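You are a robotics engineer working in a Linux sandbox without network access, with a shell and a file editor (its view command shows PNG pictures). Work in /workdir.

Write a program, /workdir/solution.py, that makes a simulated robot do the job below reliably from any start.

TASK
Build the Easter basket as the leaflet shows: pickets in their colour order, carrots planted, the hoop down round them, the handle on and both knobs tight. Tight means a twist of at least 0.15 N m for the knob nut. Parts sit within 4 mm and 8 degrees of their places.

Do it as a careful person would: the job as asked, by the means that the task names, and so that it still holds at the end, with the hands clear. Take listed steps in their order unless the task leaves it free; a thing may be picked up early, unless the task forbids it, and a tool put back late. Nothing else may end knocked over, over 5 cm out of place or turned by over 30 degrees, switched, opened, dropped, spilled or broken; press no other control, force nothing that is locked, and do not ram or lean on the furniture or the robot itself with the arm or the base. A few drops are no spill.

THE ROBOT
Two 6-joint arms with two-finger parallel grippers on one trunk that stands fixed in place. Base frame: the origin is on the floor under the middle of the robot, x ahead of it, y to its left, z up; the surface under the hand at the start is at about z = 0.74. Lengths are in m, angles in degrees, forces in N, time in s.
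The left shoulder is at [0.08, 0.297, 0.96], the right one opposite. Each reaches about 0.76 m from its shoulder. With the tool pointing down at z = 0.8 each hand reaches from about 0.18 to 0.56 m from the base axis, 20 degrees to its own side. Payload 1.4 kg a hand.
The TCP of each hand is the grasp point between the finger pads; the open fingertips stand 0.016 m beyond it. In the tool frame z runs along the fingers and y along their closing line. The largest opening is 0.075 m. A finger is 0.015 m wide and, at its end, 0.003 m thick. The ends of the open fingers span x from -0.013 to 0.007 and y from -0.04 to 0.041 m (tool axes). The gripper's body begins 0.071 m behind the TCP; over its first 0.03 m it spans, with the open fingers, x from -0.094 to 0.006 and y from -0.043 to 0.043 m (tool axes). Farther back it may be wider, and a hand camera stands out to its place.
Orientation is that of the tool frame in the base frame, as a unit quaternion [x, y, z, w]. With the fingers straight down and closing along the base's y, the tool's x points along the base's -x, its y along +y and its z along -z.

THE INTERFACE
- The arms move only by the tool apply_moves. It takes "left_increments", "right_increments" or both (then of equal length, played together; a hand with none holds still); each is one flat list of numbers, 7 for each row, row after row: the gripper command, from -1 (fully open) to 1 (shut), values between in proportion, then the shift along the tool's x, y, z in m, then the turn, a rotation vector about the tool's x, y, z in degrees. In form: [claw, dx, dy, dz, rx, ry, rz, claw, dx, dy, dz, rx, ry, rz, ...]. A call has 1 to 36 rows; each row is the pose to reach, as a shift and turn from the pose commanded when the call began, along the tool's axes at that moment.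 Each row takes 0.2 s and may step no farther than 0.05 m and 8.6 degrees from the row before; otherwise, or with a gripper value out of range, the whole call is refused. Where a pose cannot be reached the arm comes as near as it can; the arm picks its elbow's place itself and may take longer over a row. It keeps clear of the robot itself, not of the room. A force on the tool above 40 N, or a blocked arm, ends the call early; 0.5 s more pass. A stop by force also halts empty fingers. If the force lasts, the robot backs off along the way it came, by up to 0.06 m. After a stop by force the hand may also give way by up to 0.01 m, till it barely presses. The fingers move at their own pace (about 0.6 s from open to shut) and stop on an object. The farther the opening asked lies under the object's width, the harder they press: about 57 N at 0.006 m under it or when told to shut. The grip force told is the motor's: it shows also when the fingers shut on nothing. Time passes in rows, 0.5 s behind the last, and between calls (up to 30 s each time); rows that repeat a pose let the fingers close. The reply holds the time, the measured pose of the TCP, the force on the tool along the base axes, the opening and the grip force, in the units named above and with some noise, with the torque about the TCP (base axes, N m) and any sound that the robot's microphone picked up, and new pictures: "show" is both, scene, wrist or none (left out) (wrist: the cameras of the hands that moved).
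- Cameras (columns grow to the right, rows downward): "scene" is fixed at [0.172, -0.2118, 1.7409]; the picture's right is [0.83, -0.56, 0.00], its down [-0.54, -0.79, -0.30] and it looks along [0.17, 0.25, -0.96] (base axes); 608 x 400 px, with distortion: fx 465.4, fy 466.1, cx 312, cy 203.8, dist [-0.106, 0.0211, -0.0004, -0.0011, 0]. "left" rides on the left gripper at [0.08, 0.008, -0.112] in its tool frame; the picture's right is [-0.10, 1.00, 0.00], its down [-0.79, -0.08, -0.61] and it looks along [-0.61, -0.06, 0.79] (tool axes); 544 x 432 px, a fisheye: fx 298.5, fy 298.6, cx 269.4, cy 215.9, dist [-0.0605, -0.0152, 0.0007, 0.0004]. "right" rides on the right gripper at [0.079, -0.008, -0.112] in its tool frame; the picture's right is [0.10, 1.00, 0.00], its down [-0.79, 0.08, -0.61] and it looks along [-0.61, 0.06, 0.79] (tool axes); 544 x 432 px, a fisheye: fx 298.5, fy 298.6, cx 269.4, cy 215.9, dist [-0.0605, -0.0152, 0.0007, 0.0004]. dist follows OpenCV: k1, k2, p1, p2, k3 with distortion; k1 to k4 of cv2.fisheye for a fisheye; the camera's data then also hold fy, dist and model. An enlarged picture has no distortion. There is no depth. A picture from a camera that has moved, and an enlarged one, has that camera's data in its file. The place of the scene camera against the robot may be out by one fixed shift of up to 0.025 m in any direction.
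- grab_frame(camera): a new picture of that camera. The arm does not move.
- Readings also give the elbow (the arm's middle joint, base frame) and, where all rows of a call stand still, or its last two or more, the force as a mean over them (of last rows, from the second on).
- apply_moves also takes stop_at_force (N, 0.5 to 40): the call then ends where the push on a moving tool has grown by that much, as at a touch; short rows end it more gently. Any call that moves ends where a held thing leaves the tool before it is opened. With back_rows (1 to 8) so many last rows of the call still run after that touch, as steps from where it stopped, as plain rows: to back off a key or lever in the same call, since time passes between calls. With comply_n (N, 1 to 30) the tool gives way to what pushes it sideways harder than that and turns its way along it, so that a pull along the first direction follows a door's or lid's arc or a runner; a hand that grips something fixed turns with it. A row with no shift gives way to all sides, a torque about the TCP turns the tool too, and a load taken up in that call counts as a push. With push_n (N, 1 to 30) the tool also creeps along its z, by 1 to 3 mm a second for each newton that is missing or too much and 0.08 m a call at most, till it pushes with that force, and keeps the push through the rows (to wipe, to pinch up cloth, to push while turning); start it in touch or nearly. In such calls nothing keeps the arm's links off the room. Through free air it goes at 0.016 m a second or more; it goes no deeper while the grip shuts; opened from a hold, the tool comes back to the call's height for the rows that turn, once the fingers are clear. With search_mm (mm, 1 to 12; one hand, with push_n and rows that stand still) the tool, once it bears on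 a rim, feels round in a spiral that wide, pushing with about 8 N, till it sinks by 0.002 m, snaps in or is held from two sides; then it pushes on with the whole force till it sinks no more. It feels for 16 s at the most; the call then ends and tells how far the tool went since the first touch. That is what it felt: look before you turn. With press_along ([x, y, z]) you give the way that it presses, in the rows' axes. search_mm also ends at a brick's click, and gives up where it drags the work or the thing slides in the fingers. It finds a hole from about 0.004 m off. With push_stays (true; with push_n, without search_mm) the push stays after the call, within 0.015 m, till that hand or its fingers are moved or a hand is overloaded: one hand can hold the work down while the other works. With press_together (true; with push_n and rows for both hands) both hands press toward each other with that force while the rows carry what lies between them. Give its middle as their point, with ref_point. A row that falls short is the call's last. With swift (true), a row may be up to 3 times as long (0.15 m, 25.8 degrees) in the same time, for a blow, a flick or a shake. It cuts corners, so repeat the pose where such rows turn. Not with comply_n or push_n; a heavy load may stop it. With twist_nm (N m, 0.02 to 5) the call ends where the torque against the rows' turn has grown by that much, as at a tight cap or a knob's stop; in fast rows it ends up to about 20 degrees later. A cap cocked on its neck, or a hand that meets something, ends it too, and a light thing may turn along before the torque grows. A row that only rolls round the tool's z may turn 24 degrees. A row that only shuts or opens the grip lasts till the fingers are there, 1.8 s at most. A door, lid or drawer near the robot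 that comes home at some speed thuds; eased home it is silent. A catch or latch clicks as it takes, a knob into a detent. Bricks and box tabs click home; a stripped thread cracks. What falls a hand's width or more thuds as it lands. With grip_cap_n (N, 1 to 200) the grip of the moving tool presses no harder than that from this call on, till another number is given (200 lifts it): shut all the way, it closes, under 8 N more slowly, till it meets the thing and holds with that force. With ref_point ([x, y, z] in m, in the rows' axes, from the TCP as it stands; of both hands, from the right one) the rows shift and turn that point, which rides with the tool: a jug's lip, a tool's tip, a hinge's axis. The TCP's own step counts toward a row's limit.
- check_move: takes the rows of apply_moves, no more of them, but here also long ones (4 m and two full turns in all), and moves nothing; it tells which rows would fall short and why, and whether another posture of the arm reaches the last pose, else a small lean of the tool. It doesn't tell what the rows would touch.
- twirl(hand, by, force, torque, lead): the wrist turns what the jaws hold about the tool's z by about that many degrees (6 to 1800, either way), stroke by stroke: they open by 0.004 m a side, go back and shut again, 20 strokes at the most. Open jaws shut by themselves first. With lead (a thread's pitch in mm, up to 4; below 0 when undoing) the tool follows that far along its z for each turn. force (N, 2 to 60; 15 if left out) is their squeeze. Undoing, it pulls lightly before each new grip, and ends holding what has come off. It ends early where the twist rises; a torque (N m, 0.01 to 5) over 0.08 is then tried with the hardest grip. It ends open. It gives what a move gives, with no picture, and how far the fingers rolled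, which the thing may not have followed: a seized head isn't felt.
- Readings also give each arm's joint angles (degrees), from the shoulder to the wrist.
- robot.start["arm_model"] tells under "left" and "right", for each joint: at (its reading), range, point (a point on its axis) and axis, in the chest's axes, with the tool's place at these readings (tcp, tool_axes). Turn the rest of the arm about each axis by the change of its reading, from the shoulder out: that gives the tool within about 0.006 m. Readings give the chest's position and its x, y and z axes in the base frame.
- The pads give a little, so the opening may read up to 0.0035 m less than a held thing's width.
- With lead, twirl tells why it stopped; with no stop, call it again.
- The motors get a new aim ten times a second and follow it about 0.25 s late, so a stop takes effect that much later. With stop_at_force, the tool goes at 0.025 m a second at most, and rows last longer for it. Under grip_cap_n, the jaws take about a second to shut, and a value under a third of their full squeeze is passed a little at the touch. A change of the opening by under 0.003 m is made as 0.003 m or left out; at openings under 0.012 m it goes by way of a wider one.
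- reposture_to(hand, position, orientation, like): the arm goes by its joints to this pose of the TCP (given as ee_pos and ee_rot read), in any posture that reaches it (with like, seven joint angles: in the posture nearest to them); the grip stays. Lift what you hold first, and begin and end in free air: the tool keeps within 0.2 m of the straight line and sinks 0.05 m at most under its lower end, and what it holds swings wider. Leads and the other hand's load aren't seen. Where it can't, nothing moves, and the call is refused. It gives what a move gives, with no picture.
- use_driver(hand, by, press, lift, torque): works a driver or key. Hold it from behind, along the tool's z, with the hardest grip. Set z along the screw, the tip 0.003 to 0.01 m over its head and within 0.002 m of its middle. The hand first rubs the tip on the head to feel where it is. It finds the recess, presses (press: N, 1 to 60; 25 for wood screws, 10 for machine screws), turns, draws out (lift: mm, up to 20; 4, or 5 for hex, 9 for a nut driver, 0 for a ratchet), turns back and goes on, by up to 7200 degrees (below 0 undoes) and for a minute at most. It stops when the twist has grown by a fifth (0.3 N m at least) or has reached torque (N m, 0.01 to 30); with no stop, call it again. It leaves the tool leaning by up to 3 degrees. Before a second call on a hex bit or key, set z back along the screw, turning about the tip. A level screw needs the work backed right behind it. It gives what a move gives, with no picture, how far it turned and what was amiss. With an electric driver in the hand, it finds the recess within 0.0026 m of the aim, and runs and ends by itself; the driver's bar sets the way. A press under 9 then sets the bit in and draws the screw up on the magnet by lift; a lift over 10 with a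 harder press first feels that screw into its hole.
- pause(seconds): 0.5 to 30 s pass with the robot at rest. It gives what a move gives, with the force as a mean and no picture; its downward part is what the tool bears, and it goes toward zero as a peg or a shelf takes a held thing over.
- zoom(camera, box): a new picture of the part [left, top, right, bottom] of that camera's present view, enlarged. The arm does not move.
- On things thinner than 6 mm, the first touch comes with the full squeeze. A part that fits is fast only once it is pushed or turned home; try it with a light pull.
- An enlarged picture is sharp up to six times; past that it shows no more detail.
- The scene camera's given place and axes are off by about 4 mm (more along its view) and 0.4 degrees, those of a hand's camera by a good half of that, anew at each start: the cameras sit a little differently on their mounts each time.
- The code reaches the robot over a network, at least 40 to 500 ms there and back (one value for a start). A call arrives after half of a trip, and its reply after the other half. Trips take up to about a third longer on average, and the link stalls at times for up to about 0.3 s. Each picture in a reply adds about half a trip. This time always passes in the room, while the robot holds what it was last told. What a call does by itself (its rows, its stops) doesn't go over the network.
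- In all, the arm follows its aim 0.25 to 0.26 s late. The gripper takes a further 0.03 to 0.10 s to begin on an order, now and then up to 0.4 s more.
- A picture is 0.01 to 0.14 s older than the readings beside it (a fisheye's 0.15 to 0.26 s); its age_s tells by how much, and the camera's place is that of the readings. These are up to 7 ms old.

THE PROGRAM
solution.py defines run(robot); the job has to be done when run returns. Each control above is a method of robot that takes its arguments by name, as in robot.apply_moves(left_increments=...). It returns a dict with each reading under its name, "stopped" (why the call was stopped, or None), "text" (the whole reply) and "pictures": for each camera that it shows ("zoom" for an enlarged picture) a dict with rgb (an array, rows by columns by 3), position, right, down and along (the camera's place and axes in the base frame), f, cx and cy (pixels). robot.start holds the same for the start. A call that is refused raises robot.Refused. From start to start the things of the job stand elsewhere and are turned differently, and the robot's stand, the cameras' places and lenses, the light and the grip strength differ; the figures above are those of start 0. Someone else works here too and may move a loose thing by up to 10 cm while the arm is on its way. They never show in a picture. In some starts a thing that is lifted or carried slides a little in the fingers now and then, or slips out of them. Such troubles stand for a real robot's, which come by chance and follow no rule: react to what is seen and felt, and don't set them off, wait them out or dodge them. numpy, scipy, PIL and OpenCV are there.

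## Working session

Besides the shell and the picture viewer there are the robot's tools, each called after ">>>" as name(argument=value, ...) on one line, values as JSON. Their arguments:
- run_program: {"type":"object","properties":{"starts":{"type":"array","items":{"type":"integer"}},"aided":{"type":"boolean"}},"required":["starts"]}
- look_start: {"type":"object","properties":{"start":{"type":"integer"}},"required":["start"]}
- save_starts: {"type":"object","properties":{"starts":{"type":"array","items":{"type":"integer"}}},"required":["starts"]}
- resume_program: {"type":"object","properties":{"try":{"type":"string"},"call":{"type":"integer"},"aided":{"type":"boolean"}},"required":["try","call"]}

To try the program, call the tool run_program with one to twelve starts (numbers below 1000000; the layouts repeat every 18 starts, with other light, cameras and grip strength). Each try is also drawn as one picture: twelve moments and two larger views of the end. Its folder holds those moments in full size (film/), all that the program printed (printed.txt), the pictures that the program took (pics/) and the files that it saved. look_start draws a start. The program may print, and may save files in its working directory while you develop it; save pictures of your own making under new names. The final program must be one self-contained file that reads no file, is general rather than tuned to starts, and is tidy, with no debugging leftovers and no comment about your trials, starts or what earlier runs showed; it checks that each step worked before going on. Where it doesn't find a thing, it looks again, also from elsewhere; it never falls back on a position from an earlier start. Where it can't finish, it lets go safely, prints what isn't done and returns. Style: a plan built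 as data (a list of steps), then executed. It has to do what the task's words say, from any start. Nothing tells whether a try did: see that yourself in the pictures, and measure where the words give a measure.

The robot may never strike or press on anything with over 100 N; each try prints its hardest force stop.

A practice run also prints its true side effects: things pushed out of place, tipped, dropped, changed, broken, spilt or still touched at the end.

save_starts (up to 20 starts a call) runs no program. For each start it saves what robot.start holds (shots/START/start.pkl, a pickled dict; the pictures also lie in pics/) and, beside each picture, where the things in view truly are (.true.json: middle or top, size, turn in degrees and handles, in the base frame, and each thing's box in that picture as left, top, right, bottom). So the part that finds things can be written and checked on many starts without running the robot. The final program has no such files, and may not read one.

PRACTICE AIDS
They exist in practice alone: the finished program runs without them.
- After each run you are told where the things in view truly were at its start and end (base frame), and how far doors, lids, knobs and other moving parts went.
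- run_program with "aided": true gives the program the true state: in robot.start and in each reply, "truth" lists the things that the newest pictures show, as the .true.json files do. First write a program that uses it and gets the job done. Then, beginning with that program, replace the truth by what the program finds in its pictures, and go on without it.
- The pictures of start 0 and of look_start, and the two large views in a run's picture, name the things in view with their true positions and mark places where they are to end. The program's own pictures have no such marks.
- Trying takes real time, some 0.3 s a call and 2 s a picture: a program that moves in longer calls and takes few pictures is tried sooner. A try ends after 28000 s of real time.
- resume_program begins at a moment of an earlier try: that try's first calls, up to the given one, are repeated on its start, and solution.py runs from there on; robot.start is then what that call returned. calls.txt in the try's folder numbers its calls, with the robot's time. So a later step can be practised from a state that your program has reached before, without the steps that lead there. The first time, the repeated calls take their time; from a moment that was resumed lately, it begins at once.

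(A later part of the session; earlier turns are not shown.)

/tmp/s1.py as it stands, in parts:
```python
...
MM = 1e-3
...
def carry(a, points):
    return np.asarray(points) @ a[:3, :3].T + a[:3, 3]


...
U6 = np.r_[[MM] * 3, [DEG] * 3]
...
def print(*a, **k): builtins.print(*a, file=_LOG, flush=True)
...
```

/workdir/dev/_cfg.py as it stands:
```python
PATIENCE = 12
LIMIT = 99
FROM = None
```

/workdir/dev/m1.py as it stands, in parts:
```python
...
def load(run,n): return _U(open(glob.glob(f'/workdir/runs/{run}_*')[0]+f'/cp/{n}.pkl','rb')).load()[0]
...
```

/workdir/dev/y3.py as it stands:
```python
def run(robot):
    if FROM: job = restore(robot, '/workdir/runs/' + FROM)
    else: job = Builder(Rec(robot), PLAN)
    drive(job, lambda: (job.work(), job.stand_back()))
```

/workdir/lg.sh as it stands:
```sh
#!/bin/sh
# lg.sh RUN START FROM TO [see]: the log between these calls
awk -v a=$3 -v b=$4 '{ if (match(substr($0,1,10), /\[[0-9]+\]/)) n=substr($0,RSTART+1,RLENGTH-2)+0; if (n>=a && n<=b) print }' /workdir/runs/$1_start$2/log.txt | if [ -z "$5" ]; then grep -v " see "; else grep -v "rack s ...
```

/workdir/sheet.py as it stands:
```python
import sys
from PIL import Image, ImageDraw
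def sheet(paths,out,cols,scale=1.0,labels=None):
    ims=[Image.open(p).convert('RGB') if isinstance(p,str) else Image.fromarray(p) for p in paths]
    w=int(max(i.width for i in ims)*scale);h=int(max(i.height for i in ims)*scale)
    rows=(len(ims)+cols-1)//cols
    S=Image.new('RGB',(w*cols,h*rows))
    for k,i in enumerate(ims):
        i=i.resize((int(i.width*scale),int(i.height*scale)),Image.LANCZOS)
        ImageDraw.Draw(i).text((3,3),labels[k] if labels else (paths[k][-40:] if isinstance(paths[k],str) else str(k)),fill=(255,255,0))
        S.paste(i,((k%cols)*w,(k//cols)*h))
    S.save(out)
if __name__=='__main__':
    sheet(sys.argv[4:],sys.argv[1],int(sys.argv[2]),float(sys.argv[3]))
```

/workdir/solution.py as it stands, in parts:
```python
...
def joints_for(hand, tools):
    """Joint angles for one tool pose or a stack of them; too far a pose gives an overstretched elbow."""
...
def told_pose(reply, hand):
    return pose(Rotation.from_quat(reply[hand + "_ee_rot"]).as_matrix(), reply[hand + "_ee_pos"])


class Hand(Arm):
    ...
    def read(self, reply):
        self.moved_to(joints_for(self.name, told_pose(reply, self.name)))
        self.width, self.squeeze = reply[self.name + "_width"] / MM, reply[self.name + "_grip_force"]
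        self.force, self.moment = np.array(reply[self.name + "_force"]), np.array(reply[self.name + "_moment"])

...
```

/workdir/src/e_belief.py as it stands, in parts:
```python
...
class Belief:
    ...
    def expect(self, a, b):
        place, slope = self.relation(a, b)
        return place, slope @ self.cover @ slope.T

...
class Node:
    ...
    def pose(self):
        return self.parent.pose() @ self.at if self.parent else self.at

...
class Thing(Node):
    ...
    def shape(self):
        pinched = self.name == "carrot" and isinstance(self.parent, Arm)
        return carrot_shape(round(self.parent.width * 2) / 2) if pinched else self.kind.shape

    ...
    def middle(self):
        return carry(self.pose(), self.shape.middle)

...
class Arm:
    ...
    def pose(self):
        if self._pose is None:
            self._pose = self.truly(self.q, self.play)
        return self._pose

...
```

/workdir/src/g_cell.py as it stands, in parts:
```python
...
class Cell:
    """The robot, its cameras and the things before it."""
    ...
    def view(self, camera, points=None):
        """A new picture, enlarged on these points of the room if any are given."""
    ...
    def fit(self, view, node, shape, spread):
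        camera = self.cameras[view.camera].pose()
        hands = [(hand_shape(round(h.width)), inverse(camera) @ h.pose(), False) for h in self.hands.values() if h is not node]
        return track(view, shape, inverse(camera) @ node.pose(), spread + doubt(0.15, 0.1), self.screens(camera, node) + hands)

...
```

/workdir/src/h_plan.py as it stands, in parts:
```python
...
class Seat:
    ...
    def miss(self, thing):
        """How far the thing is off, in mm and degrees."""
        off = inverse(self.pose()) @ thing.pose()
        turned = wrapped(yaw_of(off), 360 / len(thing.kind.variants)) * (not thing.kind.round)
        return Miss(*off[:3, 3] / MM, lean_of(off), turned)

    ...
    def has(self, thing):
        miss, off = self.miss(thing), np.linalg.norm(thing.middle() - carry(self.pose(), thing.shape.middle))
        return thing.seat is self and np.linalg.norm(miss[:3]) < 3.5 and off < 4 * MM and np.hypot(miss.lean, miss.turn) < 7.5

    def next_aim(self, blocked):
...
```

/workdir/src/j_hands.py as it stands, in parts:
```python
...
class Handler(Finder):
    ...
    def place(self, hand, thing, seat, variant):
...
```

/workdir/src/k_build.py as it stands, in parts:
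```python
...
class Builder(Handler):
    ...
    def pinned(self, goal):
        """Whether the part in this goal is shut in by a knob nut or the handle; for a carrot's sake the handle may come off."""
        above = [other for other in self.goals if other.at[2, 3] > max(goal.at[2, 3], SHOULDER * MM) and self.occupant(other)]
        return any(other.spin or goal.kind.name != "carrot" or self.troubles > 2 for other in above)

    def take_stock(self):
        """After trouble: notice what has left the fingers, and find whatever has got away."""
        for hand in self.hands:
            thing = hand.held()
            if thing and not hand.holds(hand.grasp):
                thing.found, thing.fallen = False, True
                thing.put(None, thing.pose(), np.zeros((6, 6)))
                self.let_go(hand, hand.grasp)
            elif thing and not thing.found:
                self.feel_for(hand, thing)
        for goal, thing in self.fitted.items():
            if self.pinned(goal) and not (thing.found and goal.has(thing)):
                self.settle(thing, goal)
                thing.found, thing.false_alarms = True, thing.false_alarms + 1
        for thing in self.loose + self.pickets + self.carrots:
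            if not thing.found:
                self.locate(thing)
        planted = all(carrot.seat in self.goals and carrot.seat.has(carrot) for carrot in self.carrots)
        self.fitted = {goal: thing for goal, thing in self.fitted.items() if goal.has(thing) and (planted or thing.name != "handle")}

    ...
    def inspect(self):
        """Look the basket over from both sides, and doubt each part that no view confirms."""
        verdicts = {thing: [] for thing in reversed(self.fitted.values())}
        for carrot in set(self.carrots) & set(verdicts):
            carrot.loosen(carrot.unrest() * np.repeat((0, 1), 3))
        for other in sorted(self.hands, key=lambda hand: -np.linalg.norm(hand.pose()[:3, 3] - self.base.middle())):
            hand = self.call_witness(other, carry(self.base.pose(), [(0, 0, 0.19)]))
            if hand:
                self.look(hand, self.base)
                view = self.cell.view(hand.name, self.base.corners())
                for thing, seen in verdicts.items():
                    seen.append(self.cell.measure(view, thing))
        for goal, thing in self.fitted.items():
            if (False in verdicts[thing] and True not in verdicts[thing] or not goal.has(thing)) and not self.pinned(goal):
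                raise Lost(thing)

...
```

```bash
cd /workdir && ./lg.sh 075 2063 555 592 see | grep "yellow\|==\|Trying\|found at\|base share\|travel" | cut -c1-120 | head -48; sed -n '/def measure(/,/def measure_fingers/p' src/g_cell.py
```

```text
 [555] see l base share 0.94/0.95 n 270 moved [-0.7 -0. 0.6 -0. 0. -0.1]
 [556] see r base share 0.97/0.97 n 137 moved [-0.3 -0.7 -0.4 -0. 0.1 -0.]
 [562] see r base share 0.92/0.95 n 180 moved [0.6 0.5 1. 0.1 -0. -0.1]
== INSPECT
== NO WITNESS
[563] t1015 l travel [0.35 0.068 0.992] err [-0.9 1.2 -0.7 0.1 -0.1 0.1] F [-2.2 2.3 -0.6] w 74.9 0.0
 [564] see l base share 0.87/0.90 n 189 moved [-1.1 -0.5 -1.1 -0.1 0.1 -0.1]
 [565] see l yellow picket share 0.93/0.93 n 52 moved [-0.5 -0.6 -1.2 0.4 -0.1 -0.6]
 [565] see l yellow picket share 1.00/1.00 n 29 moved [-0. -0.1 0.1 0.1 -0. 0.]
Trying again: the yellow picket is not where it was.
== LOCATE yellow picket [0.392 -0.058 0.792]
 [566] see l base share 0.83/0.86 n 193 moved [0. 0. -0.4 -0.1 -0.1 0.]
 [566] see l base share 0.83/0.85 n 193 moved [-0.4 0.9 -0.2 -0.1 -0. -0.2]
 [566] see l yellow picket share 0.72/0.72 n 41 moved [2.5 -11. 11.5 -11.1 -1. 0.7]
 [566] see l yellow picket share 0.71/0.71 n 46 moved [-7.7 -13.1 2.1 -6.5 8.5 -0.1]
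 [566] see l yellow picket share 0.73/0.73 n 24 moved [-3.6 4.3 -1.3 0. 16. 3.5]
 [566] see l yellow picket share 0.94/0.94 n 44 moved [4.8 0.6 -10.7 -2.4 0.5 -16.5]
 [566] see l yellow picket share 0.90/0.90 n 46 moved [0. 0.1 -0.2 -5.2 -2.7 -0.1]
 [566] see l yellow picket share 0.90/0.90 n 45 moved [0.4 -0.3 -6.4 -5.2 -2.9 -0.]
 [566] see l yellow picket share 0.87/0.87 n 49 moved [0.1 -0.4 -7.4 -5.7 -2.8 -0.1]
 [569] see r base share 0.89/0.92 n 210 moved [-1.5 -0.7 0.3 0.2 0.2 -0.1]
 [569] see r yellow picket share 0.99/0.99 n 39 moved [0.1 -0.6 -1.4 4.5 2.9 0.6]
 found at [0.394 -0.062 0.792] lean 1 low 6.4
== INSPECT
[570] t1022 r travel [0.268 -0.092 1.081] err [0.6 -1.4 0.6 -0.1 0. 0.3] F [1.9 1.1 2.9] w 74.9 0.0
 [571] see r base share 0.91/0.92 n 284 moved [0.8 -1.2 -0.8 0.1 -0.2 -0.1]
 [572] see r yellow picket share 1.00/1.00 n 33 moved [-0.4 0.7 0.1 0.5 0.4 0.2]
 [572] see r yellow picket share 1.00/1.00 n 45 moved [-0.1 0.1 0. 0. 0. 0.1]
[573] t1024 l travel [0.351 0.069 0.992] err [-1. -0.4 -0.9 0.2 -0.1 0.] F [-2.3 0.4 -2.1] w 74.9 0.2
 [574] see l base share 0.85/0.89 n 187 moved [0.7 0.8 -0.6 -0. 0. 0.3]
 [574] see l base share 0.87/0.91 n 188 moved [0.9 0.4 -0.8 0. -0. 0.8]
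 [575] see l yellow picket share 0.95/0.95 n 47 moved [0.2 0.2 -2.4 -0.2 -0. -0.1]
 [575] see l yellow picket share 1.00/1.00 n 27 moved [0. -0. 0. 0. 0. -0.]
Trying again: the yellow picket is not where it was.
== LOCATE yellow picket [0.393 -0.059 0.791]
 [576] see l base share 0.80/0.84 n 193 moved [-0.1 -0. -0.4 -0.1 -0. 0.1]
 [576] see l base share 0.82/0.85 n 192 moved [-0.4 0.3 -0.4 -0.1 0. 0.3]
 [576] see l yellow picket share 0.94/0.94 n 55 moved [-6.5 -7.7 -2.7 -4.2 4.3 -0.2]
 [576] see l yellow picket share 0.67/0.67 n 47 moved [7.7 12.5 8.9 -5. -12.5 -1.6]
 [576] see l yellow picket share 0.71/0.71 n 52 moved [3.7 -4.2 0.9 -4.4 0.1 2.7]
 [576] see l yellow picket share 0.81/0.81 n 46 moved [-0.6 -0.2 -0.2 -4.7 -1.7 -0.2]
 [576] see l yellow picket share 0.80/0.80 n 47 moved [-0.4 -0.6 -6. -5.1 -1.8 -0.2]
 [576] see l yellow picket share 0.82/0.82 n 49 moved [-0.4 -0.6 -6.4 -5.4 -1.9 -0.2]
 [577] see r base share 0.90/0.91 n 311 moved [0.4 -0.6 -0.4 0.1 -0.1 -0.1]
 [577] see r yellow picket share 0.57/0.57 n 86 moved [10.8 -3.1 21. 1.5 0.7 -8.]
 [577] see r yellow picket share 0.02/0.02 n 116 moved [0.1 0. 0.1 1.3 2. -0.]
 [577] see r yellow picket share 0.02/0.02 n 126 moved [0. 0.1 -2. -1.7 -0.5 0.]
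 [577] see r yellow picket share 0.01/0.01 n 151 moved [0.1 0. -0. -0.2 0.3 -0.]
    def measure(self, view, thing):
        """Learn a thing's pose from a view. False if it is not about where it is believed, None if it is out of sight."""
        expected, spread = self.belief.expect(self.cameras[view.camera], thing)
        fit = self.fit(view, thing, thing.shape, spread)
        if fit.count < (15 if fit.seen > 0.1 else 40) or np.trace(spread[:3, :3]) > (thing.shape.size / 2) ** 2:
            return None
        if fit.share < 0.85:
            wider = self.fit(view, thing, thing.shape, spread + thing.unrest())
            fit = wider if wider.share > fit.share + 0.06 and wider.count > 0.6 * fit.count else fit
        on_posts = thing.seat is not None and thing.shape.size > SMALL
        if fit.fair < 0.7 - 0.12 * min(thing.false_alarms + on_posts, 2):
            votes = [self.measure(view, rider) for rider in self.riders(thing) if rider.found]
            return None if votes.count(True) > votes.count(False) + 1 else False
        if fit.share < 0.45:
            return None
        if fit.surprise(expected, spread + doubt(0.15, 0.1), thing.unrest()) > 14:
            in_other_hand = isinstance(thing.parent, Arm) and thing.parent.name != view.camera
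            if fit.count < (100 if on_posts else 35) or in_other_hand and fit.share < 0.92:
                return None
            thing.loosen(thing.unrest())
        self.accept(view, thing, fit)
        return True

    def seems_lifted(self, view, seat, height):
        """Whether a view shows that the host of a seat has been lifted by about that height."""
        host, fits = seat.host, []
        for at in (shift(z=height) @ host.at, host.at):
            host.at = at
            fits.append(self.fit(view, host, host.shape, doubt(3, 3)))
        fit = max(fits, key=lambda fit: fit.share * (fit.count > 25))
        seen = self.cameras[view.camera].pose() @ fit.place @ seat.at
        return fit.count > 25 and fit.share > 0.6 and seen[2, 3] - seat.pose()[2, 3] > height / 2

    def measure_fingers(self, view):
```

```bash
cd /workdir && cat dev/replay.py dev/hk2.py | head -50; grep -n "CHECKPOINT" runs/075_start2063/log.txt | tail -3; sed -n '/def spot(/,/def note_ground/p' src/g_cell.py | head -60
```

```text
"""replay.py NNN_startS until [hook.py] [solution]: run a solution (default: the run's own) on the recorded replies of that run (in /tmp/rp)"""
import sys,glob,pickle,os,shutil
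d=f'/workdir/runs/{sys.argv[1]}'; f=open(d+'/rec.pkl','rb'); until=int(sys.argv[2]); hook=open(sys.argv[3]).read() if len(sys.argv)>3 and sys.argv[3]!='-' else ''
src=open(sys.argv[4] if len(sys.argv)>4 else d+'/solution.py').read()
w='/tmp/rp%d/'%os.getpid()+os.path.basename(d); shutil.rmtree(w,ignore_errors=True); os.makedirs(w); os.chdir(w)
import types; m=types.ModuleType('sol'); sys.modules['sol']=m; G=m.__dict__; exec(compile(src,'solution.py','exec'),G)
class R:
    class Refused(Exception): pass
    start=pickle.load(f)[2]; n=0
    def __getattr__(s,name):
        def call(**kw):
            s.n+=1
            try: m,k,r=pickle.load(f)
            except EOFError: raise G['Enough']
            if m!=name or s.n>until: print('ended at',s.n,name,m); raise G['Enough']
            return r
        return call
G['checkpoint']=lambda job:None; G['RUN']=sys.argv[1]
exec(hook,G)
G['run'](R())
if 'finish' in G: G['finish']()
_acc = Cell.accept
def _accept(cell, view, node, fit):
    tr = cell.robot.n >= 166 and (node.name == 'carrot' or node.name == 'base')
    c = next((t for t in cell.things if t.name == 'carrot' and t.parent in cell.hands.values()), None)
    def st():
        if not c: return ''
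        b = cell.things[2]; r, s = cell.belief.expect(b, c); h = cell.belief.expect(c.parent, c)
        return '%s inhand %s sd %s' % ((r[:3, 3] / MM).round(1), (gap(inverse(c.parent.grasp.at), c.at) / U6).round(1), (np.sqrt(np.diag(h[1])) / U6).round(1))
    a = st(); _acc(cell, view, node, fit)
    if tr and c and node is c: builtins.print(cell.robot.n, node.name, a, '\n      ->', st())
Cell.accept = _accept
1163:CHECKPOINT 441 fitted 9 real 1006
1240:CHECKPOINT 474 fitted 10 real 1068
1374:CHECKPOINT 529 fitted 11 real 1160
    def spot(self, view, thing, allowed, rests, seats=()):
        """Look for a thing all over a view: on the table, and in these seats or part of the way into them."""
        def suppose(seat, at):
            if seat:
                thing.put(seat.host, at, doubt((0.4, 0.4, 3 if at[2, 3] > seat.at[2, 3] else 0), 0))
                thing.loosen(thing.unrest())
            else:
                thing.put(None, at, doubt_at(pose(at[:3, :3]), (60, 60, 0.2), (0.05, 0.05, 30)))
            thing.seat = seat
            return self.belief.expect(camera, thing)

        camera, best, before = self.cameras[view.camera], (0.74, None), thing.pose()
        paint = self.unexplained(view, thing, thing.kind.paint)
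        guesses = [(None, max(at @ thing.kind.variants, key=lambda turned: (turned * before)[:3, :3].sum()))
                   for at in likely_poses(view, camera.pose(), paint, thing.kind, rests, allowed)]
        guesses += [(seat, seat.at @ at_mm(z=z)) for seat in seats if seat.host.found for z in np.arange(0, max(seat.levels) + 1, 6)]
        for seat, at in guesses:
            expected, spread = suppose(seat, at)
            fit = self.fit(view, thing, thing.shape, spread if seat else doubt_at(pose(at[:3, :3]), (4, 4, 6), (1.5, 1.5, 4)))
            merit = fit.share * min(1, 0.5 + fit.seen + 0.02 * len(self.riders(thing))) - 0.25 * self.unladen(view, thing, fit.place)
            merit += (-0.06 if at[2, 3] > seat.at[2, 3] else 0.04) if seat else 0
            if (fit.count >= 25 and merit > best[0] and not self.overlaps(thing)
                    and fit.surprise(expected, spread, doubt(100, 30)) < (100 if view.camera == "scene" else 30)):
                best = merit, fit, seat, at
        thing.put(None, before, np.zeros((6, 6)))
        if best[1]:
            suppose(*best[2:])
            self.accept(view, thing, best[1])
            thing.found = True
        return thing.found
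```

```bash
cd /workdir && cat > dev/hk3.py <<'E'
_acc = Cell.accept
def _accept(cell, view, node, fit):
    tr = cell.robot.n >= 528 and node.name == 'yellow picket' and node.seat and node.pose()[1, 3] < -0.02
    a = np.round(node.seat.miss(node), 1) if tr else 0
    _acc(cell, view, node, fit)
    if tr: builtins.print(cell.robot.n, view.camera[0], 'n', fit.count, 'sh %.2f' % fit.share, a, '->', np.round(node.seat.miss(node), 1), node.seat.has(node), (np.sqrt(np.diag(cell.belief.expect(node.parent, node)[1])) / U6).round(1))
Cell.accept = _accept
E
timeout 560 python3 dev/replay.py 075_start2063 602 dev/hk3.py 2>&1 | tail -24 | cut -c1-170
```

```text
529 r n 83 sh 1.00 [ 0.1 -0.3  0.1  0.2 -0.7] -> [-0.  -0.1  0.5  0.1 -0.3] True [0.2 0.2 0.2 0.1 0.2 0.6]
532 l n 24 sh 1.00 [ 0.1 -0.2  0.3  0.1 -0.4] -> [ 0.1 -0.2  0.4  0.2 -0.5] True [0.2 0.2 0.1 0.2 0.1 0.5]
535 r n 79 sh 1.00 [ 0.  -0.2  0.4  0.2 -0.5] -> [ 0.  -0.2  0.5  0.3 -0.4] True [0.2 0.2 0.1 0.2 0.1 0.5]
565 l n 52 sh 0.93 [-0.  -0.2  0.4  0.2 -0.3] -> [ 0.1 -0.1  0.2  5.8 -0.3] False [0.2 0.3 0.5 0.8 0.5 1. ]
566 l n 46 sh 0.90 [0. 0. 0. 0. 0.] -> [ 0.   0.1 -0.2  5.8  0.1] False [0.3 0.5 0.5 0.9 0.6 1. ]
569 r n 39 sh 0.99 [ 0.   0.1 -0.2  5.8  0.1] -> [ 0.2 -0.4 -0.3  0.4  0.7] True [0.4 0.5 0.7 0.4 0.5 0.6]
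572 r n 33 sh 1.00 [ 0.2 -0.4 -0.3  0.4  0.7] -> [-0.2  0.3 -0.2  0.5  0.9] True [0.4 0.2 0.6 0.2 0.4 0.5]
575 l n 47 sh 0.95 [-0.2  0.2 -0.3  0.5  0.8] -> [-0.1  0.3 -0.7  4.6  0.7] False [0.3 0.3 0.7 1.  0.5 1.1]
580 s n 27 sh 0.99 [0. 0. 0. 0. 0.] -> [ 0.  -0.3  0.   0.2 -0.9] True [0.5 0.5 0.5 0.4 0.5 0.7]
582 r n 45 sh 0.97 [ 0.  -0.3  0.   0.2 -0.9] -> [-0.1 -0.1  0.3  0.2 -0.8] True [0.4 0.4 0.4 0.3 0.4 0.6]
585 r n 34 sh 1.00 [-0.1 -0.1  0.3  0.2 -0.8] -> [-0.2 -0.1  0.7  0.2 -0.1] True [0.4 0.4 0.2 0.3 0.3 0.4]
588 l n 41 sh 0.98 [-0.2 -0.1  0.8  0.2 -0. ] -> [-0.1  0.   0.5  6.4  0. ] False [0.3 0.4 0.5 0.9 0.5 1.1]
593 s n 27 sh 0.99 [0. 0. 0. 0. 0.] -> [ 0.  -0.3  0.   0.2 -0.9] True [0.5 0.5 0.5 0.4 0.5 0.7]
595 r n 45 sh 0.97 [ 0.  -0.3  0.   0.2 -0.9] -> [-0.1 -0.1  0.3  0.2 -0.8] True [0.4 0.4 0.4 0.3 0.4 0.6]
598 r n 34 sh 1.00 [-0.1 -0.1  0.3  0.2 -0.8] -> [-0.1 -0.1  0.8  0.2 -0. ] True [0.4 0.4 0.2 0.3 0.3 0.4]
601 l n 41 sh 0.97 [-0.1 -0.1  0.9  0.2 -0. ] -> [-0.1  0.   0.6  6.4  0. ] False [0.3 0.4 0.5 0.9 0.5 1.1]
ended at 603 grab_frame grab_frame
fitted 12 calls 603 real 151 busy 0
```

```bash
cd /workdir && python3 - <<'E'
import sys; sys.path.insert(0,'dev'); from ed import sub
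sub('h', '''        miss, off = self.miss(thing), np.linalg.norm(thing.middle() - carry(self.pose(), thing.shape.middle))
        return thing.seat is self and np.linalg.norm(miss[:3]) < 3.5 and off < 4 * MM and np.hypot(miss.lean, miss.turn) < 7.5
''', '''        """Whether the thing sits here. Only a carrot has the play to tip so far that its middle is out of place."""
        miss, off = self.miss(thing), np.linalg.norm(thing.middle() - carry(self.pose(), thing.shape.middle))
        upright = off < 4 * MM and miss.lean < 7.5 if thing.name == "carrot" else np.hypot(miss.lean, miss.turn) < 10
        return thing.seat is self and np.linalg.norm(miss[:3]) < 3.5 and upright
''')
sub('k', '''    def take_stock(self):
''', '''    def settled(self, goal):
        """Whether a doubt of the part in this goal is to be let pass: it is shut in, or was found there time and again."""
        return self.pinned(goal) or self.fitted[goal].false_alarms > (5 if goal.kind.name == "carrot" else 2)

    def take_stock(self):
''')
sub('k', "            if self.pinned(goal) and not (thing.found and goal.has(thing)):", "            if self.settled(goal) and not (thing.found and goal.has(thing)):")
sub('k', "or not goal.has(thing)) and not self.pinned(goal):", "or not goal.has(thing)) and not self.settled(goal):")
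E
./lg.sh 075 2063 160 200 | cut -c1-120 | head -30; ./lg.sh 075 2063 305 358 | grep -v "grip " | cut -c1-120 | head -44
```

```text
[161] t280 l glide z84.3 err [0.8 -0.2 1.2 -0. 0.1 0.2] F [-0.8 0.1 1.1] w 32.0 0.0
[163] t282 l grip 10 F [2.8 -0.6 4.5] w 13.3 15.2
[164] t285 l glide z112.0 err [0.5 0.2 -0.6 -0.1 0.1 0.1] F [-2.3 -0.2 -2.4] w 13.0 18.4
== LOWER left carrot base [0.375 -0.025 0.747]
[167] t291 l travel [0.373 -0.026 0.854] err [0. -0. 1.2 0.1 0. 0.] F [0.9 0.1 0.4] w 13.0 18.6
[169] t299 r travel [0.437 -0.148 0.858] err [0.9 -0.4 -0.6 0.4 0.1 0.] F [-7.5 -1.8 -0.3] w 74.9 0.0
[170] t300 l glide z110.9 err [-0.3 -0.3 0.1 0.1 0.1 0.] F [-0.3 0.3 0.7] w 13.0 18.0
[173] t302 l glide z89.6 err [-1. 0. 0.4 -0.3 -0.1 0.] F [-2.2 1.7 1.1] w 13.0 18.6
Trying again: the left arm stopped: it fell short.
CHECKPOINT 175 fitted 4 real 379
== LOWER left carrot base [0.375 -0.025 0.747]
[176] t312 r travel [0.25 -0.45 1.] err [1. 1.5 1. 0. 0.2 -0.3] F [2.8 -1.6 1.2] w 74.9 0.1
[177] t314 l travel [0.373 -0.026 0.854] err [-0.6 -0.8 0.2 0.1 -0.1 0.1] F [-1.1 0.2 -1.] w 13.0 18.1
[179] t322 r travel [0.437 -0.149 0.858] err [0.8 -1.5 -0.3 0.4 0.2 -0.1] F [-3.7 -1.1 -0.2] w 74.9 0.2
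[180] t323 l glide z110.7 err [1.2 -0.9 2.1 0.2 -0.1 -0.4] F [-0.4 0.6 0.7] w 13.0 17.9
[183] t325 l glide z89.1 err [-0.6 -0.8 0.9 -0.1 -0.3 0.4] F [-0.6 -0.8 1.5] w 13.0 18.0
Trying again: the left arm stopped: it fell short.
CHECKPOINT 185 fitted 4 real 398
== LOWER left carrot base [0.375 -0.025 0.747]
[186] t335 r travel [0.25 -0.45 1.] err [0.7 1.2 0.3 0.1 0.1 -0.1] F [1.7 -0.2 0.6] w 74.9 0.0
[187] t337 l travel [0.374 -0.026 0.853] err [-0.7 -1.1 0. -0.1 -0.2 0.2] F [0.2 -0.8 -1.8] w 13.0 18.3
[189] t345 r travel [0.437 -0.149 0.858] err [3.1 -1.3 0.2 0.5 0.2 -0.2] F [-2. 0.2 0.1] w 74.9 0.1
[190] t346 l glide z110.1 err [1.3 -1.8 3.3 0.3 -0.1 0.1] F [3.1 -3.7 -0.1] w 13.0 18.3
[193] t348 l glide z89.4 err [-0. -0.7 2.6 0.2 -0.3 -0.] F [-1.4 0.2 2.] w 13.0 18.0
Trying again: the left arm stopped: it fell short.
CHECKPOINT 195 fitted 4 real 418
== LOWER left carrot carrot rack [0.361 0.247 0.747]
[196] t359 r travel [0.25 -0.45 1.] err [-0.2 1.6 0.7 -0. 0.1 0.1] F [1.2 -0.3 0.7] w 74.9 0.1
[197] t366 l travel [0.36 0.247 0.854] err [0.4 -0.9 1.2 -0.2 -0.1 0.1] F [-0.3 0.4 0.4] w 13.0 17.7
[199] t371 r travel [0.246 0.063 0.95] err [1.9 -3.6 -1.2 0.3 0.7 0.2] F [0.3 -1. 0.2] w 74.9 0.1
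[306] t585 r travel [0.33 -0.016 0.88] err [1.7 -1.2 -1.3 0.2 0.2 0.3] F [-2.7 -3.6 -2.7] w 9.7 50.8
[308] t588 r glide z120.6 err [-0.3 -1. 4.3 0.1 0.1 0.1] F [0.8 -1.4 2.2] w 9.7 51.0
 miss [-0.1 -1.3 1.4 0.1 -0.1]
[311] t593 r glide z183.2 err [0.7 0.7 -1.4 0.2 -0.1 0.1] F [-1.2 0.2 -1.5] w 24.8 0.1
== INSPECT
[313] t597 r travel [0.313 -0.064 0.991] err [-1.7 0.3 -1.5 0.1 0.7 -0.2] F [1.3 1.7 1.] w 74.9 0.0
[316] t601 l travel [0.325 0.112 1.005] err [1.2 -0.4 2. 0.2 -0.1 -0.1] F [1.4 -0.4 1.2] w 74.9 0.0
 worst [1.1 0.5 0.8 2.7 0.4] carrots [np.float64(2.1), np.float64(2.7), np.float64(2.2)] 
== TAKE left lilac picket tilt 45 [0.585 0.213 0.746]
[319] t606 r travel [0.25 -0.45 1.] err [1.4 -0.1 0.4 0.4 -0.3 -0.5] F [-2.2 2.1 -1.4] w 74.9 0.0
[321] t611 l travel [0.581 0.242 0.852] err [-3.2 -2. -1.9 1.1 0.3 -0.7] F [3.9 0.1 0.6] w 18.4 0.0
Trying again: the picket rack is not where it was.
== LOCATE picket rack [0.523 0.179 0.749]
[323] t614 l glide z162.7 err [1.7 0.4 11.4 -0.9 -0.1 0.9] F [5. 1.5 0.2] w 18.4 0.0
[324] t615 l glide z227.2 err [2.3 0.4 1.2 -0.3 -0. 0.5] F [9.2 1.9 2.2] w 18.4 0.0
[326] t620 l travel [0.25 0.45 1.] err [0.5 -0.5 0.7 -0.3 0.4 0.] F [2.5 2.2 1.6] w 18.4 0.0
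[328] t623 l travel [0.3 0.23 0.97] err [0.3 1.2 0.3 0.1 0.1 0.4] F [0.2 0.6 1.7] w 74.9 0.0
 found at [0.522 0.179 0.749] lean 0 low -0.1
CHECKPOINT 329 fitted 7 real 748
== TAKE left lilac picket tilt 45 [0.584 0.213 0.746]
[331] t636 l travel [0.58 0.242 0.852] err [3.5 -0.7 4.4 -0.6 0.2 0.5] F [3. 1. 1.1] w 18.7 0.0
Trying again: out of reach.
CHECKPOINT 332 fitted 7 real 764
== TAKE left lilac picket tilt 20 rough [0.578 0.215 0.745]
[333] t647 l travel [0.56 0.224 0.861] err [-1. 0.9 -3.1 0.8 0.6 -0.3] F [4.6 -1.6 0.] w 38.9 0.0
[335] t648 l glide z121.3 err [-1.2 -0.6 0.3 0.1 0.2 0.] F [-5.9 1. -1.5] w 38.9 0.1
[337] t651 l glide z89.3 err [4.1 -0.3 5.7 0.3 -1. -0.3] F [-1.5 -0.3 1.4] w 38.9 0.1
[339] t653 l glide z72.5 err [1.7 0.6 0.9 0.1 -0.3 -0.1] F [-3.4 0.2 0.3] w 38.9 0.0
[342] t657 l glide z99.4 err [-1.2 0.2 -0.7 -0. 0.4 -0.] F [0.1 0.5 -1.1] w 23.8 50.6
== LOWER left lilac picket base [0.447 -0.063 0.746]
[345] t665 l travel [0.447 -0.061 0.842] err [2.6 -0.2 0.5 -0.6 0.1 0.] F [-0.1 0.5 -0.2] w 23.8 51.0
[347] t669 r travel [0.314 -0.136 0.909] err [0.3 -2.4 -0.1 0.3 0.2 0.1] F [2.2 0.6 1.4] w 74.9 0.1
[348] t670 l glide z99.0 err [-5.1 4.2 -6.8 1.6 1.1 -0.5] F [-0.8 0.9 0.6] w 23.8 51.0
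[352] t674 l glide z54.8 err [0.1 -11.8 36.1 -1.6 -3. 0.6] F [0.5 -1.9 13.5] w 23.8 51.5
 BLOCKED 1 [1.3 -14.1 0.1] aim [-0.1 0.1 0.]
[353] t676 l glide z75.8 err [2.6 -8.2 11.4 -1.2 -2. 0.9] F [2. -2. 3.5] w 23.8 51.1
Trying again: the lilac picket is not where it was.
[357] t679 l glide z165.2 err [4.1 -5.3 10.4 -1.7 -1.9 0.7] F [3.5 -1.7 -0.3] w 23.8 50.8
[358] t681 l glide z252.6 err [-1.3 1.1 2.7 0.3 -0.3 -0.3] F [6.5 -4.4 3.4] w 23.8 50.8
```

```bash
cd /workdir && grep "\[174\] apply\|\[175\] re\|\[184\] apply" runs/075_start2063/log.txt | cut -c1-400; cat > dev/n5.py <<'E'
import pickle, sys
exec(open('/workdir/solution.py').read().split('# ---- dev harness')[0])
np.set_printoptions(precision=1, suppress=True, linewidth=200)
f = open('/workdir/runs/%s/rec.pkl' % sys.argv[1], 'rb'); h = sys.argv[2]; want = list(map(int, sys.argv[3:]))
for n in range(max(want) + 1):
    m, kw, r = pickle.load(f)
    if n in want:
        v = np.array(kw.get(h + '_increments', [0] * 7)).reshape(-1, 7)
        print(n, m, len(v), np.r_[v[-1, 1:4] * 1000, v[-1, 4:]], np.array(r[h + '_ee_pos']) * 1000, joints_for(h, told_pose(r, h)), r[h + '_force'], [l for l in r['text'].split('\n') if not l.startswith(('clock', 'left', 'right', 'chest'))])
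E
python3 dev/n5.py 075_start2063 left 173 174 175 345 348 352 353 | cut -c1-330; ./lg.sh 075 2063 342 356 see | grep "see" | grep -v "hoop\|handle\|nut" | cut -c1-120;  python3 sheet.py v/a.png 3 0.55 runs/075_start2063/ov/{343,346,349,350,351,354}.jpg
```

```text
173 apply_moves 6 [ 6.7 -3.4 19.5  0.2 -0.5 -0.1] [376.3  -6.8 828.6] [-42.7  48.5  69.4  64.1  10.5  72.3] [-2.2, 1.7, 1.1] []
174 apply_moves 4 [0.1 0.3 7.1 0.2 0.9 0.4] [376.7  -5.7 827. ] [-42.5  48.5  69.9  63.6  10.4  72.2] [0.2, -0.6, 1.4] []
175 reposture_to 1 [0 0 0 0 0 0] [376.6  -5.9 827.2] [-42.5  48.5  69.8  63.7  10.4  72.3] [1.1, -1.3, 0.5] []
345 apply_moves 36 [ 160.7 -254.9  -41.8   31.2   -0.2   93.1] [454.7 -44.1 837.4] [-40.2  65.4  35.5  69.5 -13.8 -48.1] [-0.1, 0.5, -0.2] []
348 apply_moves 3 [ 5.8  7.6  0.5  1.5 -0.4 -1. ] [458.5 -37.7 828.1] [-39.1  72.1  24.4  76.5 -14.8 -48.8] [-0.8, 0.9, 0.6] []
352 apply_moves 9 [32.7  1.6 41.5  2.4  4.9  1.4] [461.9 -37.2 826.3] [-39.   71.5  25.9  75.3 -14.7 -51.2] [0.5, -1.9, 13.5] []
353 apply_moves 7 [ -5.1  -2.2 -24.3   0.    0.    0. ] [464.2 -33.1 822.2] [-38.7  75.9  17.9  80.  -14.1 -52.1] [2.0, -2.0, 3.5] []
 [344] see l lilac picket share 0.97/0.98 n 109 moved [-0.7 -1. -1.8 -1.2 0.5 0.4]
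 [346] see l base share 0.55/0.66 n 294 moved [4.3 -2.9 -0.1 0.1 -0.3 -0.1]
 [346] see l base share 0.92/0.93 n 296 moved [9.6 -0.5 2.3 -0.4 -0. 0.1]
 [346] see l lilac picket share 0.85/0.85 n 22 moved [-0.1 -0.1 -0.1 -0.1 -0. -0.]
 [349] see r base share 0.96/0.96 n 120 moved [-2.9 2.4 0.8 -0.1 0.2 0.4]
 [349] see r lilac picket share 0.17/0.20 n 94 moved [-1.9 -0. -2.7 -4.2 0.3 0.5]
 [349] see r lilac picket share 0.50/0.50 n 95 moved [2.5 -12.8 0.4 -3.1 -1.4 2.3]
 [350] see r base share 0.94/0.96 n 331 moved [0.2 -0.3 -0.4 0.1 -0.1 -0.1]
 [350] see r lilac picket share 0.51/0.51 n 121 moved [4.9 -14.2 -6. -2.2 0. 0.2]
 [350] see r lilac picket share 1.00/1.00 n 79 moved [3.4 -15.3 23.5 -4. -2.1 2.3]
 [351] see l base share 0.34/0.36 n 31 moved [-3.4 -0.5 0.2 -0. 0.3 0.1]
 [354] see r base share 0.93/0.93 n 138 moved [-0.4 0. 0.5 -0.1 0. 0.1]
 [354] see r lilac picket share 0.00/0.00 n 72 moved [-0.4 0.5 -0.1 0.1 0.2 -0.1]
 [354] see r lilac picket share 0.63/0.88 n 66 moved [-4.3 22.9 -8.7 1.5 4.1 -1.8]
 [355] see l base share 0.08/0.14 n 44 moved [-0.1 0.1 -0.2 0. -0.1 -0.1]
 [355] see l base share 0.14/0.41 n 43 moved [5.8 2.5 -0.1 0. -0. 11.7]
 [355] see l carrot share 0.06/0.10 n 83 moved [-0.5 -0.2 -0.4 -0.5 -0.2 -0.]
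 [355] see l carrot share 0.20/0.30 n 91 moved [-1. 2.1 1.1 -7.7 3.4 0.]
 [356] see l base share 0.37/0.51 n 313 moved [1.7 -8.5 -2.7 0.1 0.2 1.1]
 [356] see l base share 0.84/0.86 n 314 moved [8.8 -8.6 4.8 -0.4 -0.4 -0.5]
 [356] see l lilac picket share 0.11/0.13 n 29 moved [1.2 0.7 -1. 0.6 -0.2 0.]
```

View /workdir/v/a.png

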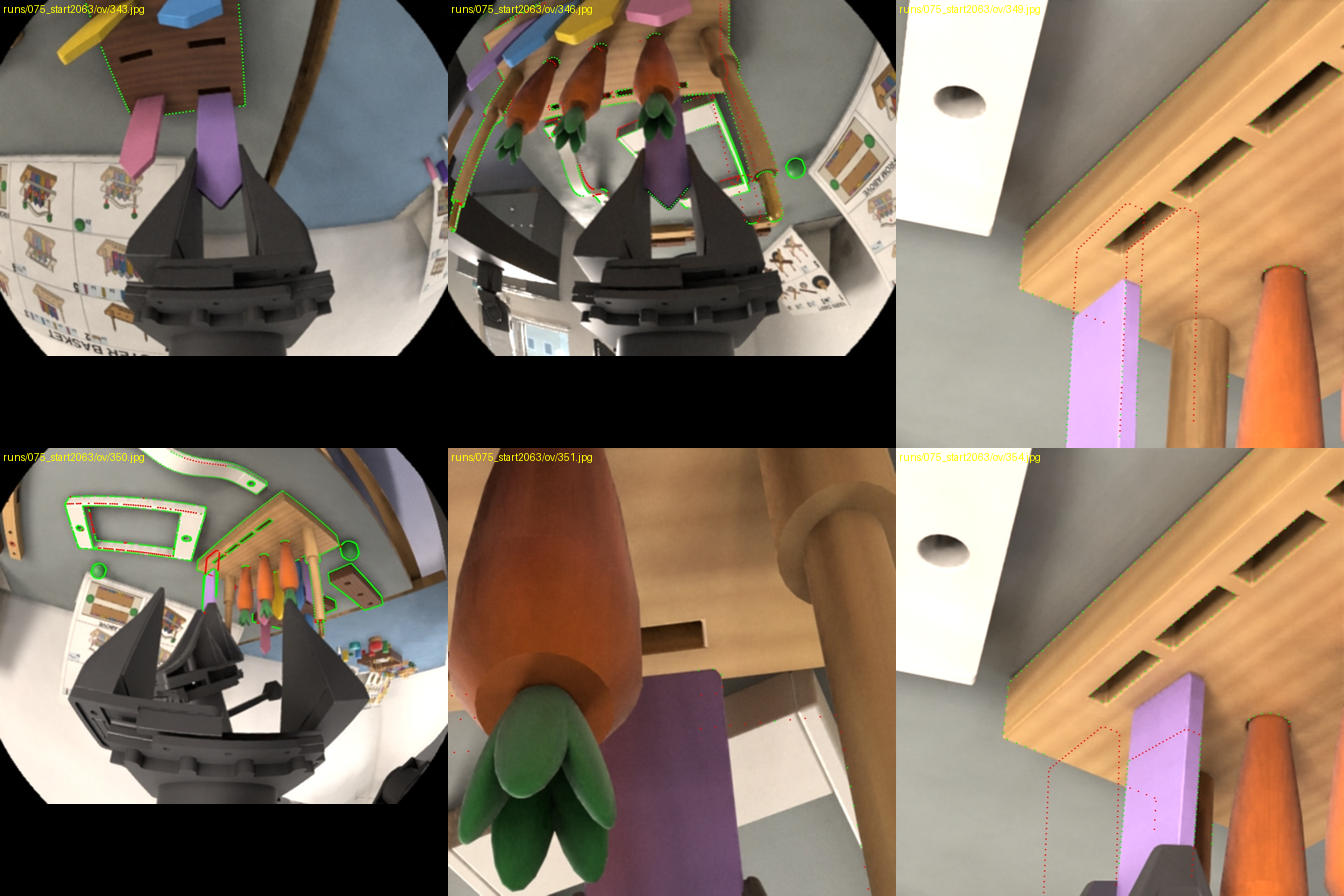

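```bash
cd /workdir && python3 - <<'E'
import pickle
f = open('/workdir/runs/075_start2063/rec.pkl', 'rb')
for n in range(175):
    m, kw, r = pickle.load(f)
print([l for l in r['text'].split('\n') if 'short' in l])
E
sed -n '/    def call(/,/    def view/p' src/g_cell.py
```

```text
['left hand out of reach, approached as far as the arm can: row 3 (row 3: the arm would meet the other arm; short by 0.004 m and 0.0 degrees)']
    def call(self, method, **arguments):
        try:
            reply = getattr(self.robot, method)(**arguments)
        except self.robot.Refused as refusal:
            raise Trouble(f"{method} was refused: {refusal}") from None
        for name, hand in self.hands.items():
            if name + "_force" in reply:
                hand.read(reply)
        return reply

    def riders(self, node):
        return [thing for thing in self.things if thing.rides_on(node)]

    def scenery(self, without):
        """Surface points of all things, less one and what rides on it."""
        return np.vstack([carry(t.pose(), t.shape.skin) for t in self.things
                          if t.found and t is not without and not t.rides_on(without)])

    def hindrances(self, thing):
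        """Surface points of all that is in the way of taking a thing; the fingertips may graze what it has fallen on."""
        return self.scenery(thing) - (0, 0, 3 * MM * thing.askew)

    def cloud(self, hand):
        """Surface points of all that stands in this hand's way."""
        return np.vstack([self.scenery(hand)] + [other.skin() for other in self.hands.values() if other is not hand])

    def note_ground(self, *things):
        """Where a part of the kit has stood is free table; the leaflet stands behind all of that."""
        self.ground = np.vstack([self.ground] + [t.corners()[:, :2] for t in things])
        self.backdrop.at, self.backdrop.found = shift(self.ground[:, 0].max() + 18 * MM, 0, TABLE), True

    def view(self, camera, points=None):
```

```bash
cd /workdir && wc -l src/* && ls runs | tail -15 && cat mk.sh build.sh
```

```text
   221 src/a_geometry.py
   194 src/b_parts.py
   407 src/c_sight.py
    54 src/d_arm.py
   229 src/e_belief.py
   252 src/f_hand.py
   205 src/g_cell.py
   188 src/h_plan.py
   228 src/i_job.py
   325 src/j_hands.py
   291 src/k_build.py
    11 src/z_main.py
  2605 total
071_start2044
072_start2043
072_start2045
072_start2046
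072_start2048
072_start2049
072_start2054
073_start2045
074_start2045
075_start2053
075_start2055
075_start2056
075_start2063
075_start2068
075_start2069
#!/bin/sh
# mk.sh LIMIT [NNN_startS call]
cd /workdir; if [ -n "$2" ]; then F="'$2/cp/$3.pkl'"; else F=None; fi
printf "PATIENCE = ${P:-1}\nLIMIT = $1\nFROM = $F\n" > dev/_cfg.py
./build.sh dev/rec.py dev/log.py dev/_cfg.py ${MAIN:-dev/y3.py}
#!/bin/sh
cd /workdir && cat src/[a-y]_*.py "$@" > solution.py && python3 -c "import ast;ast.parse(open('/workdir/solution.py').read())"
```

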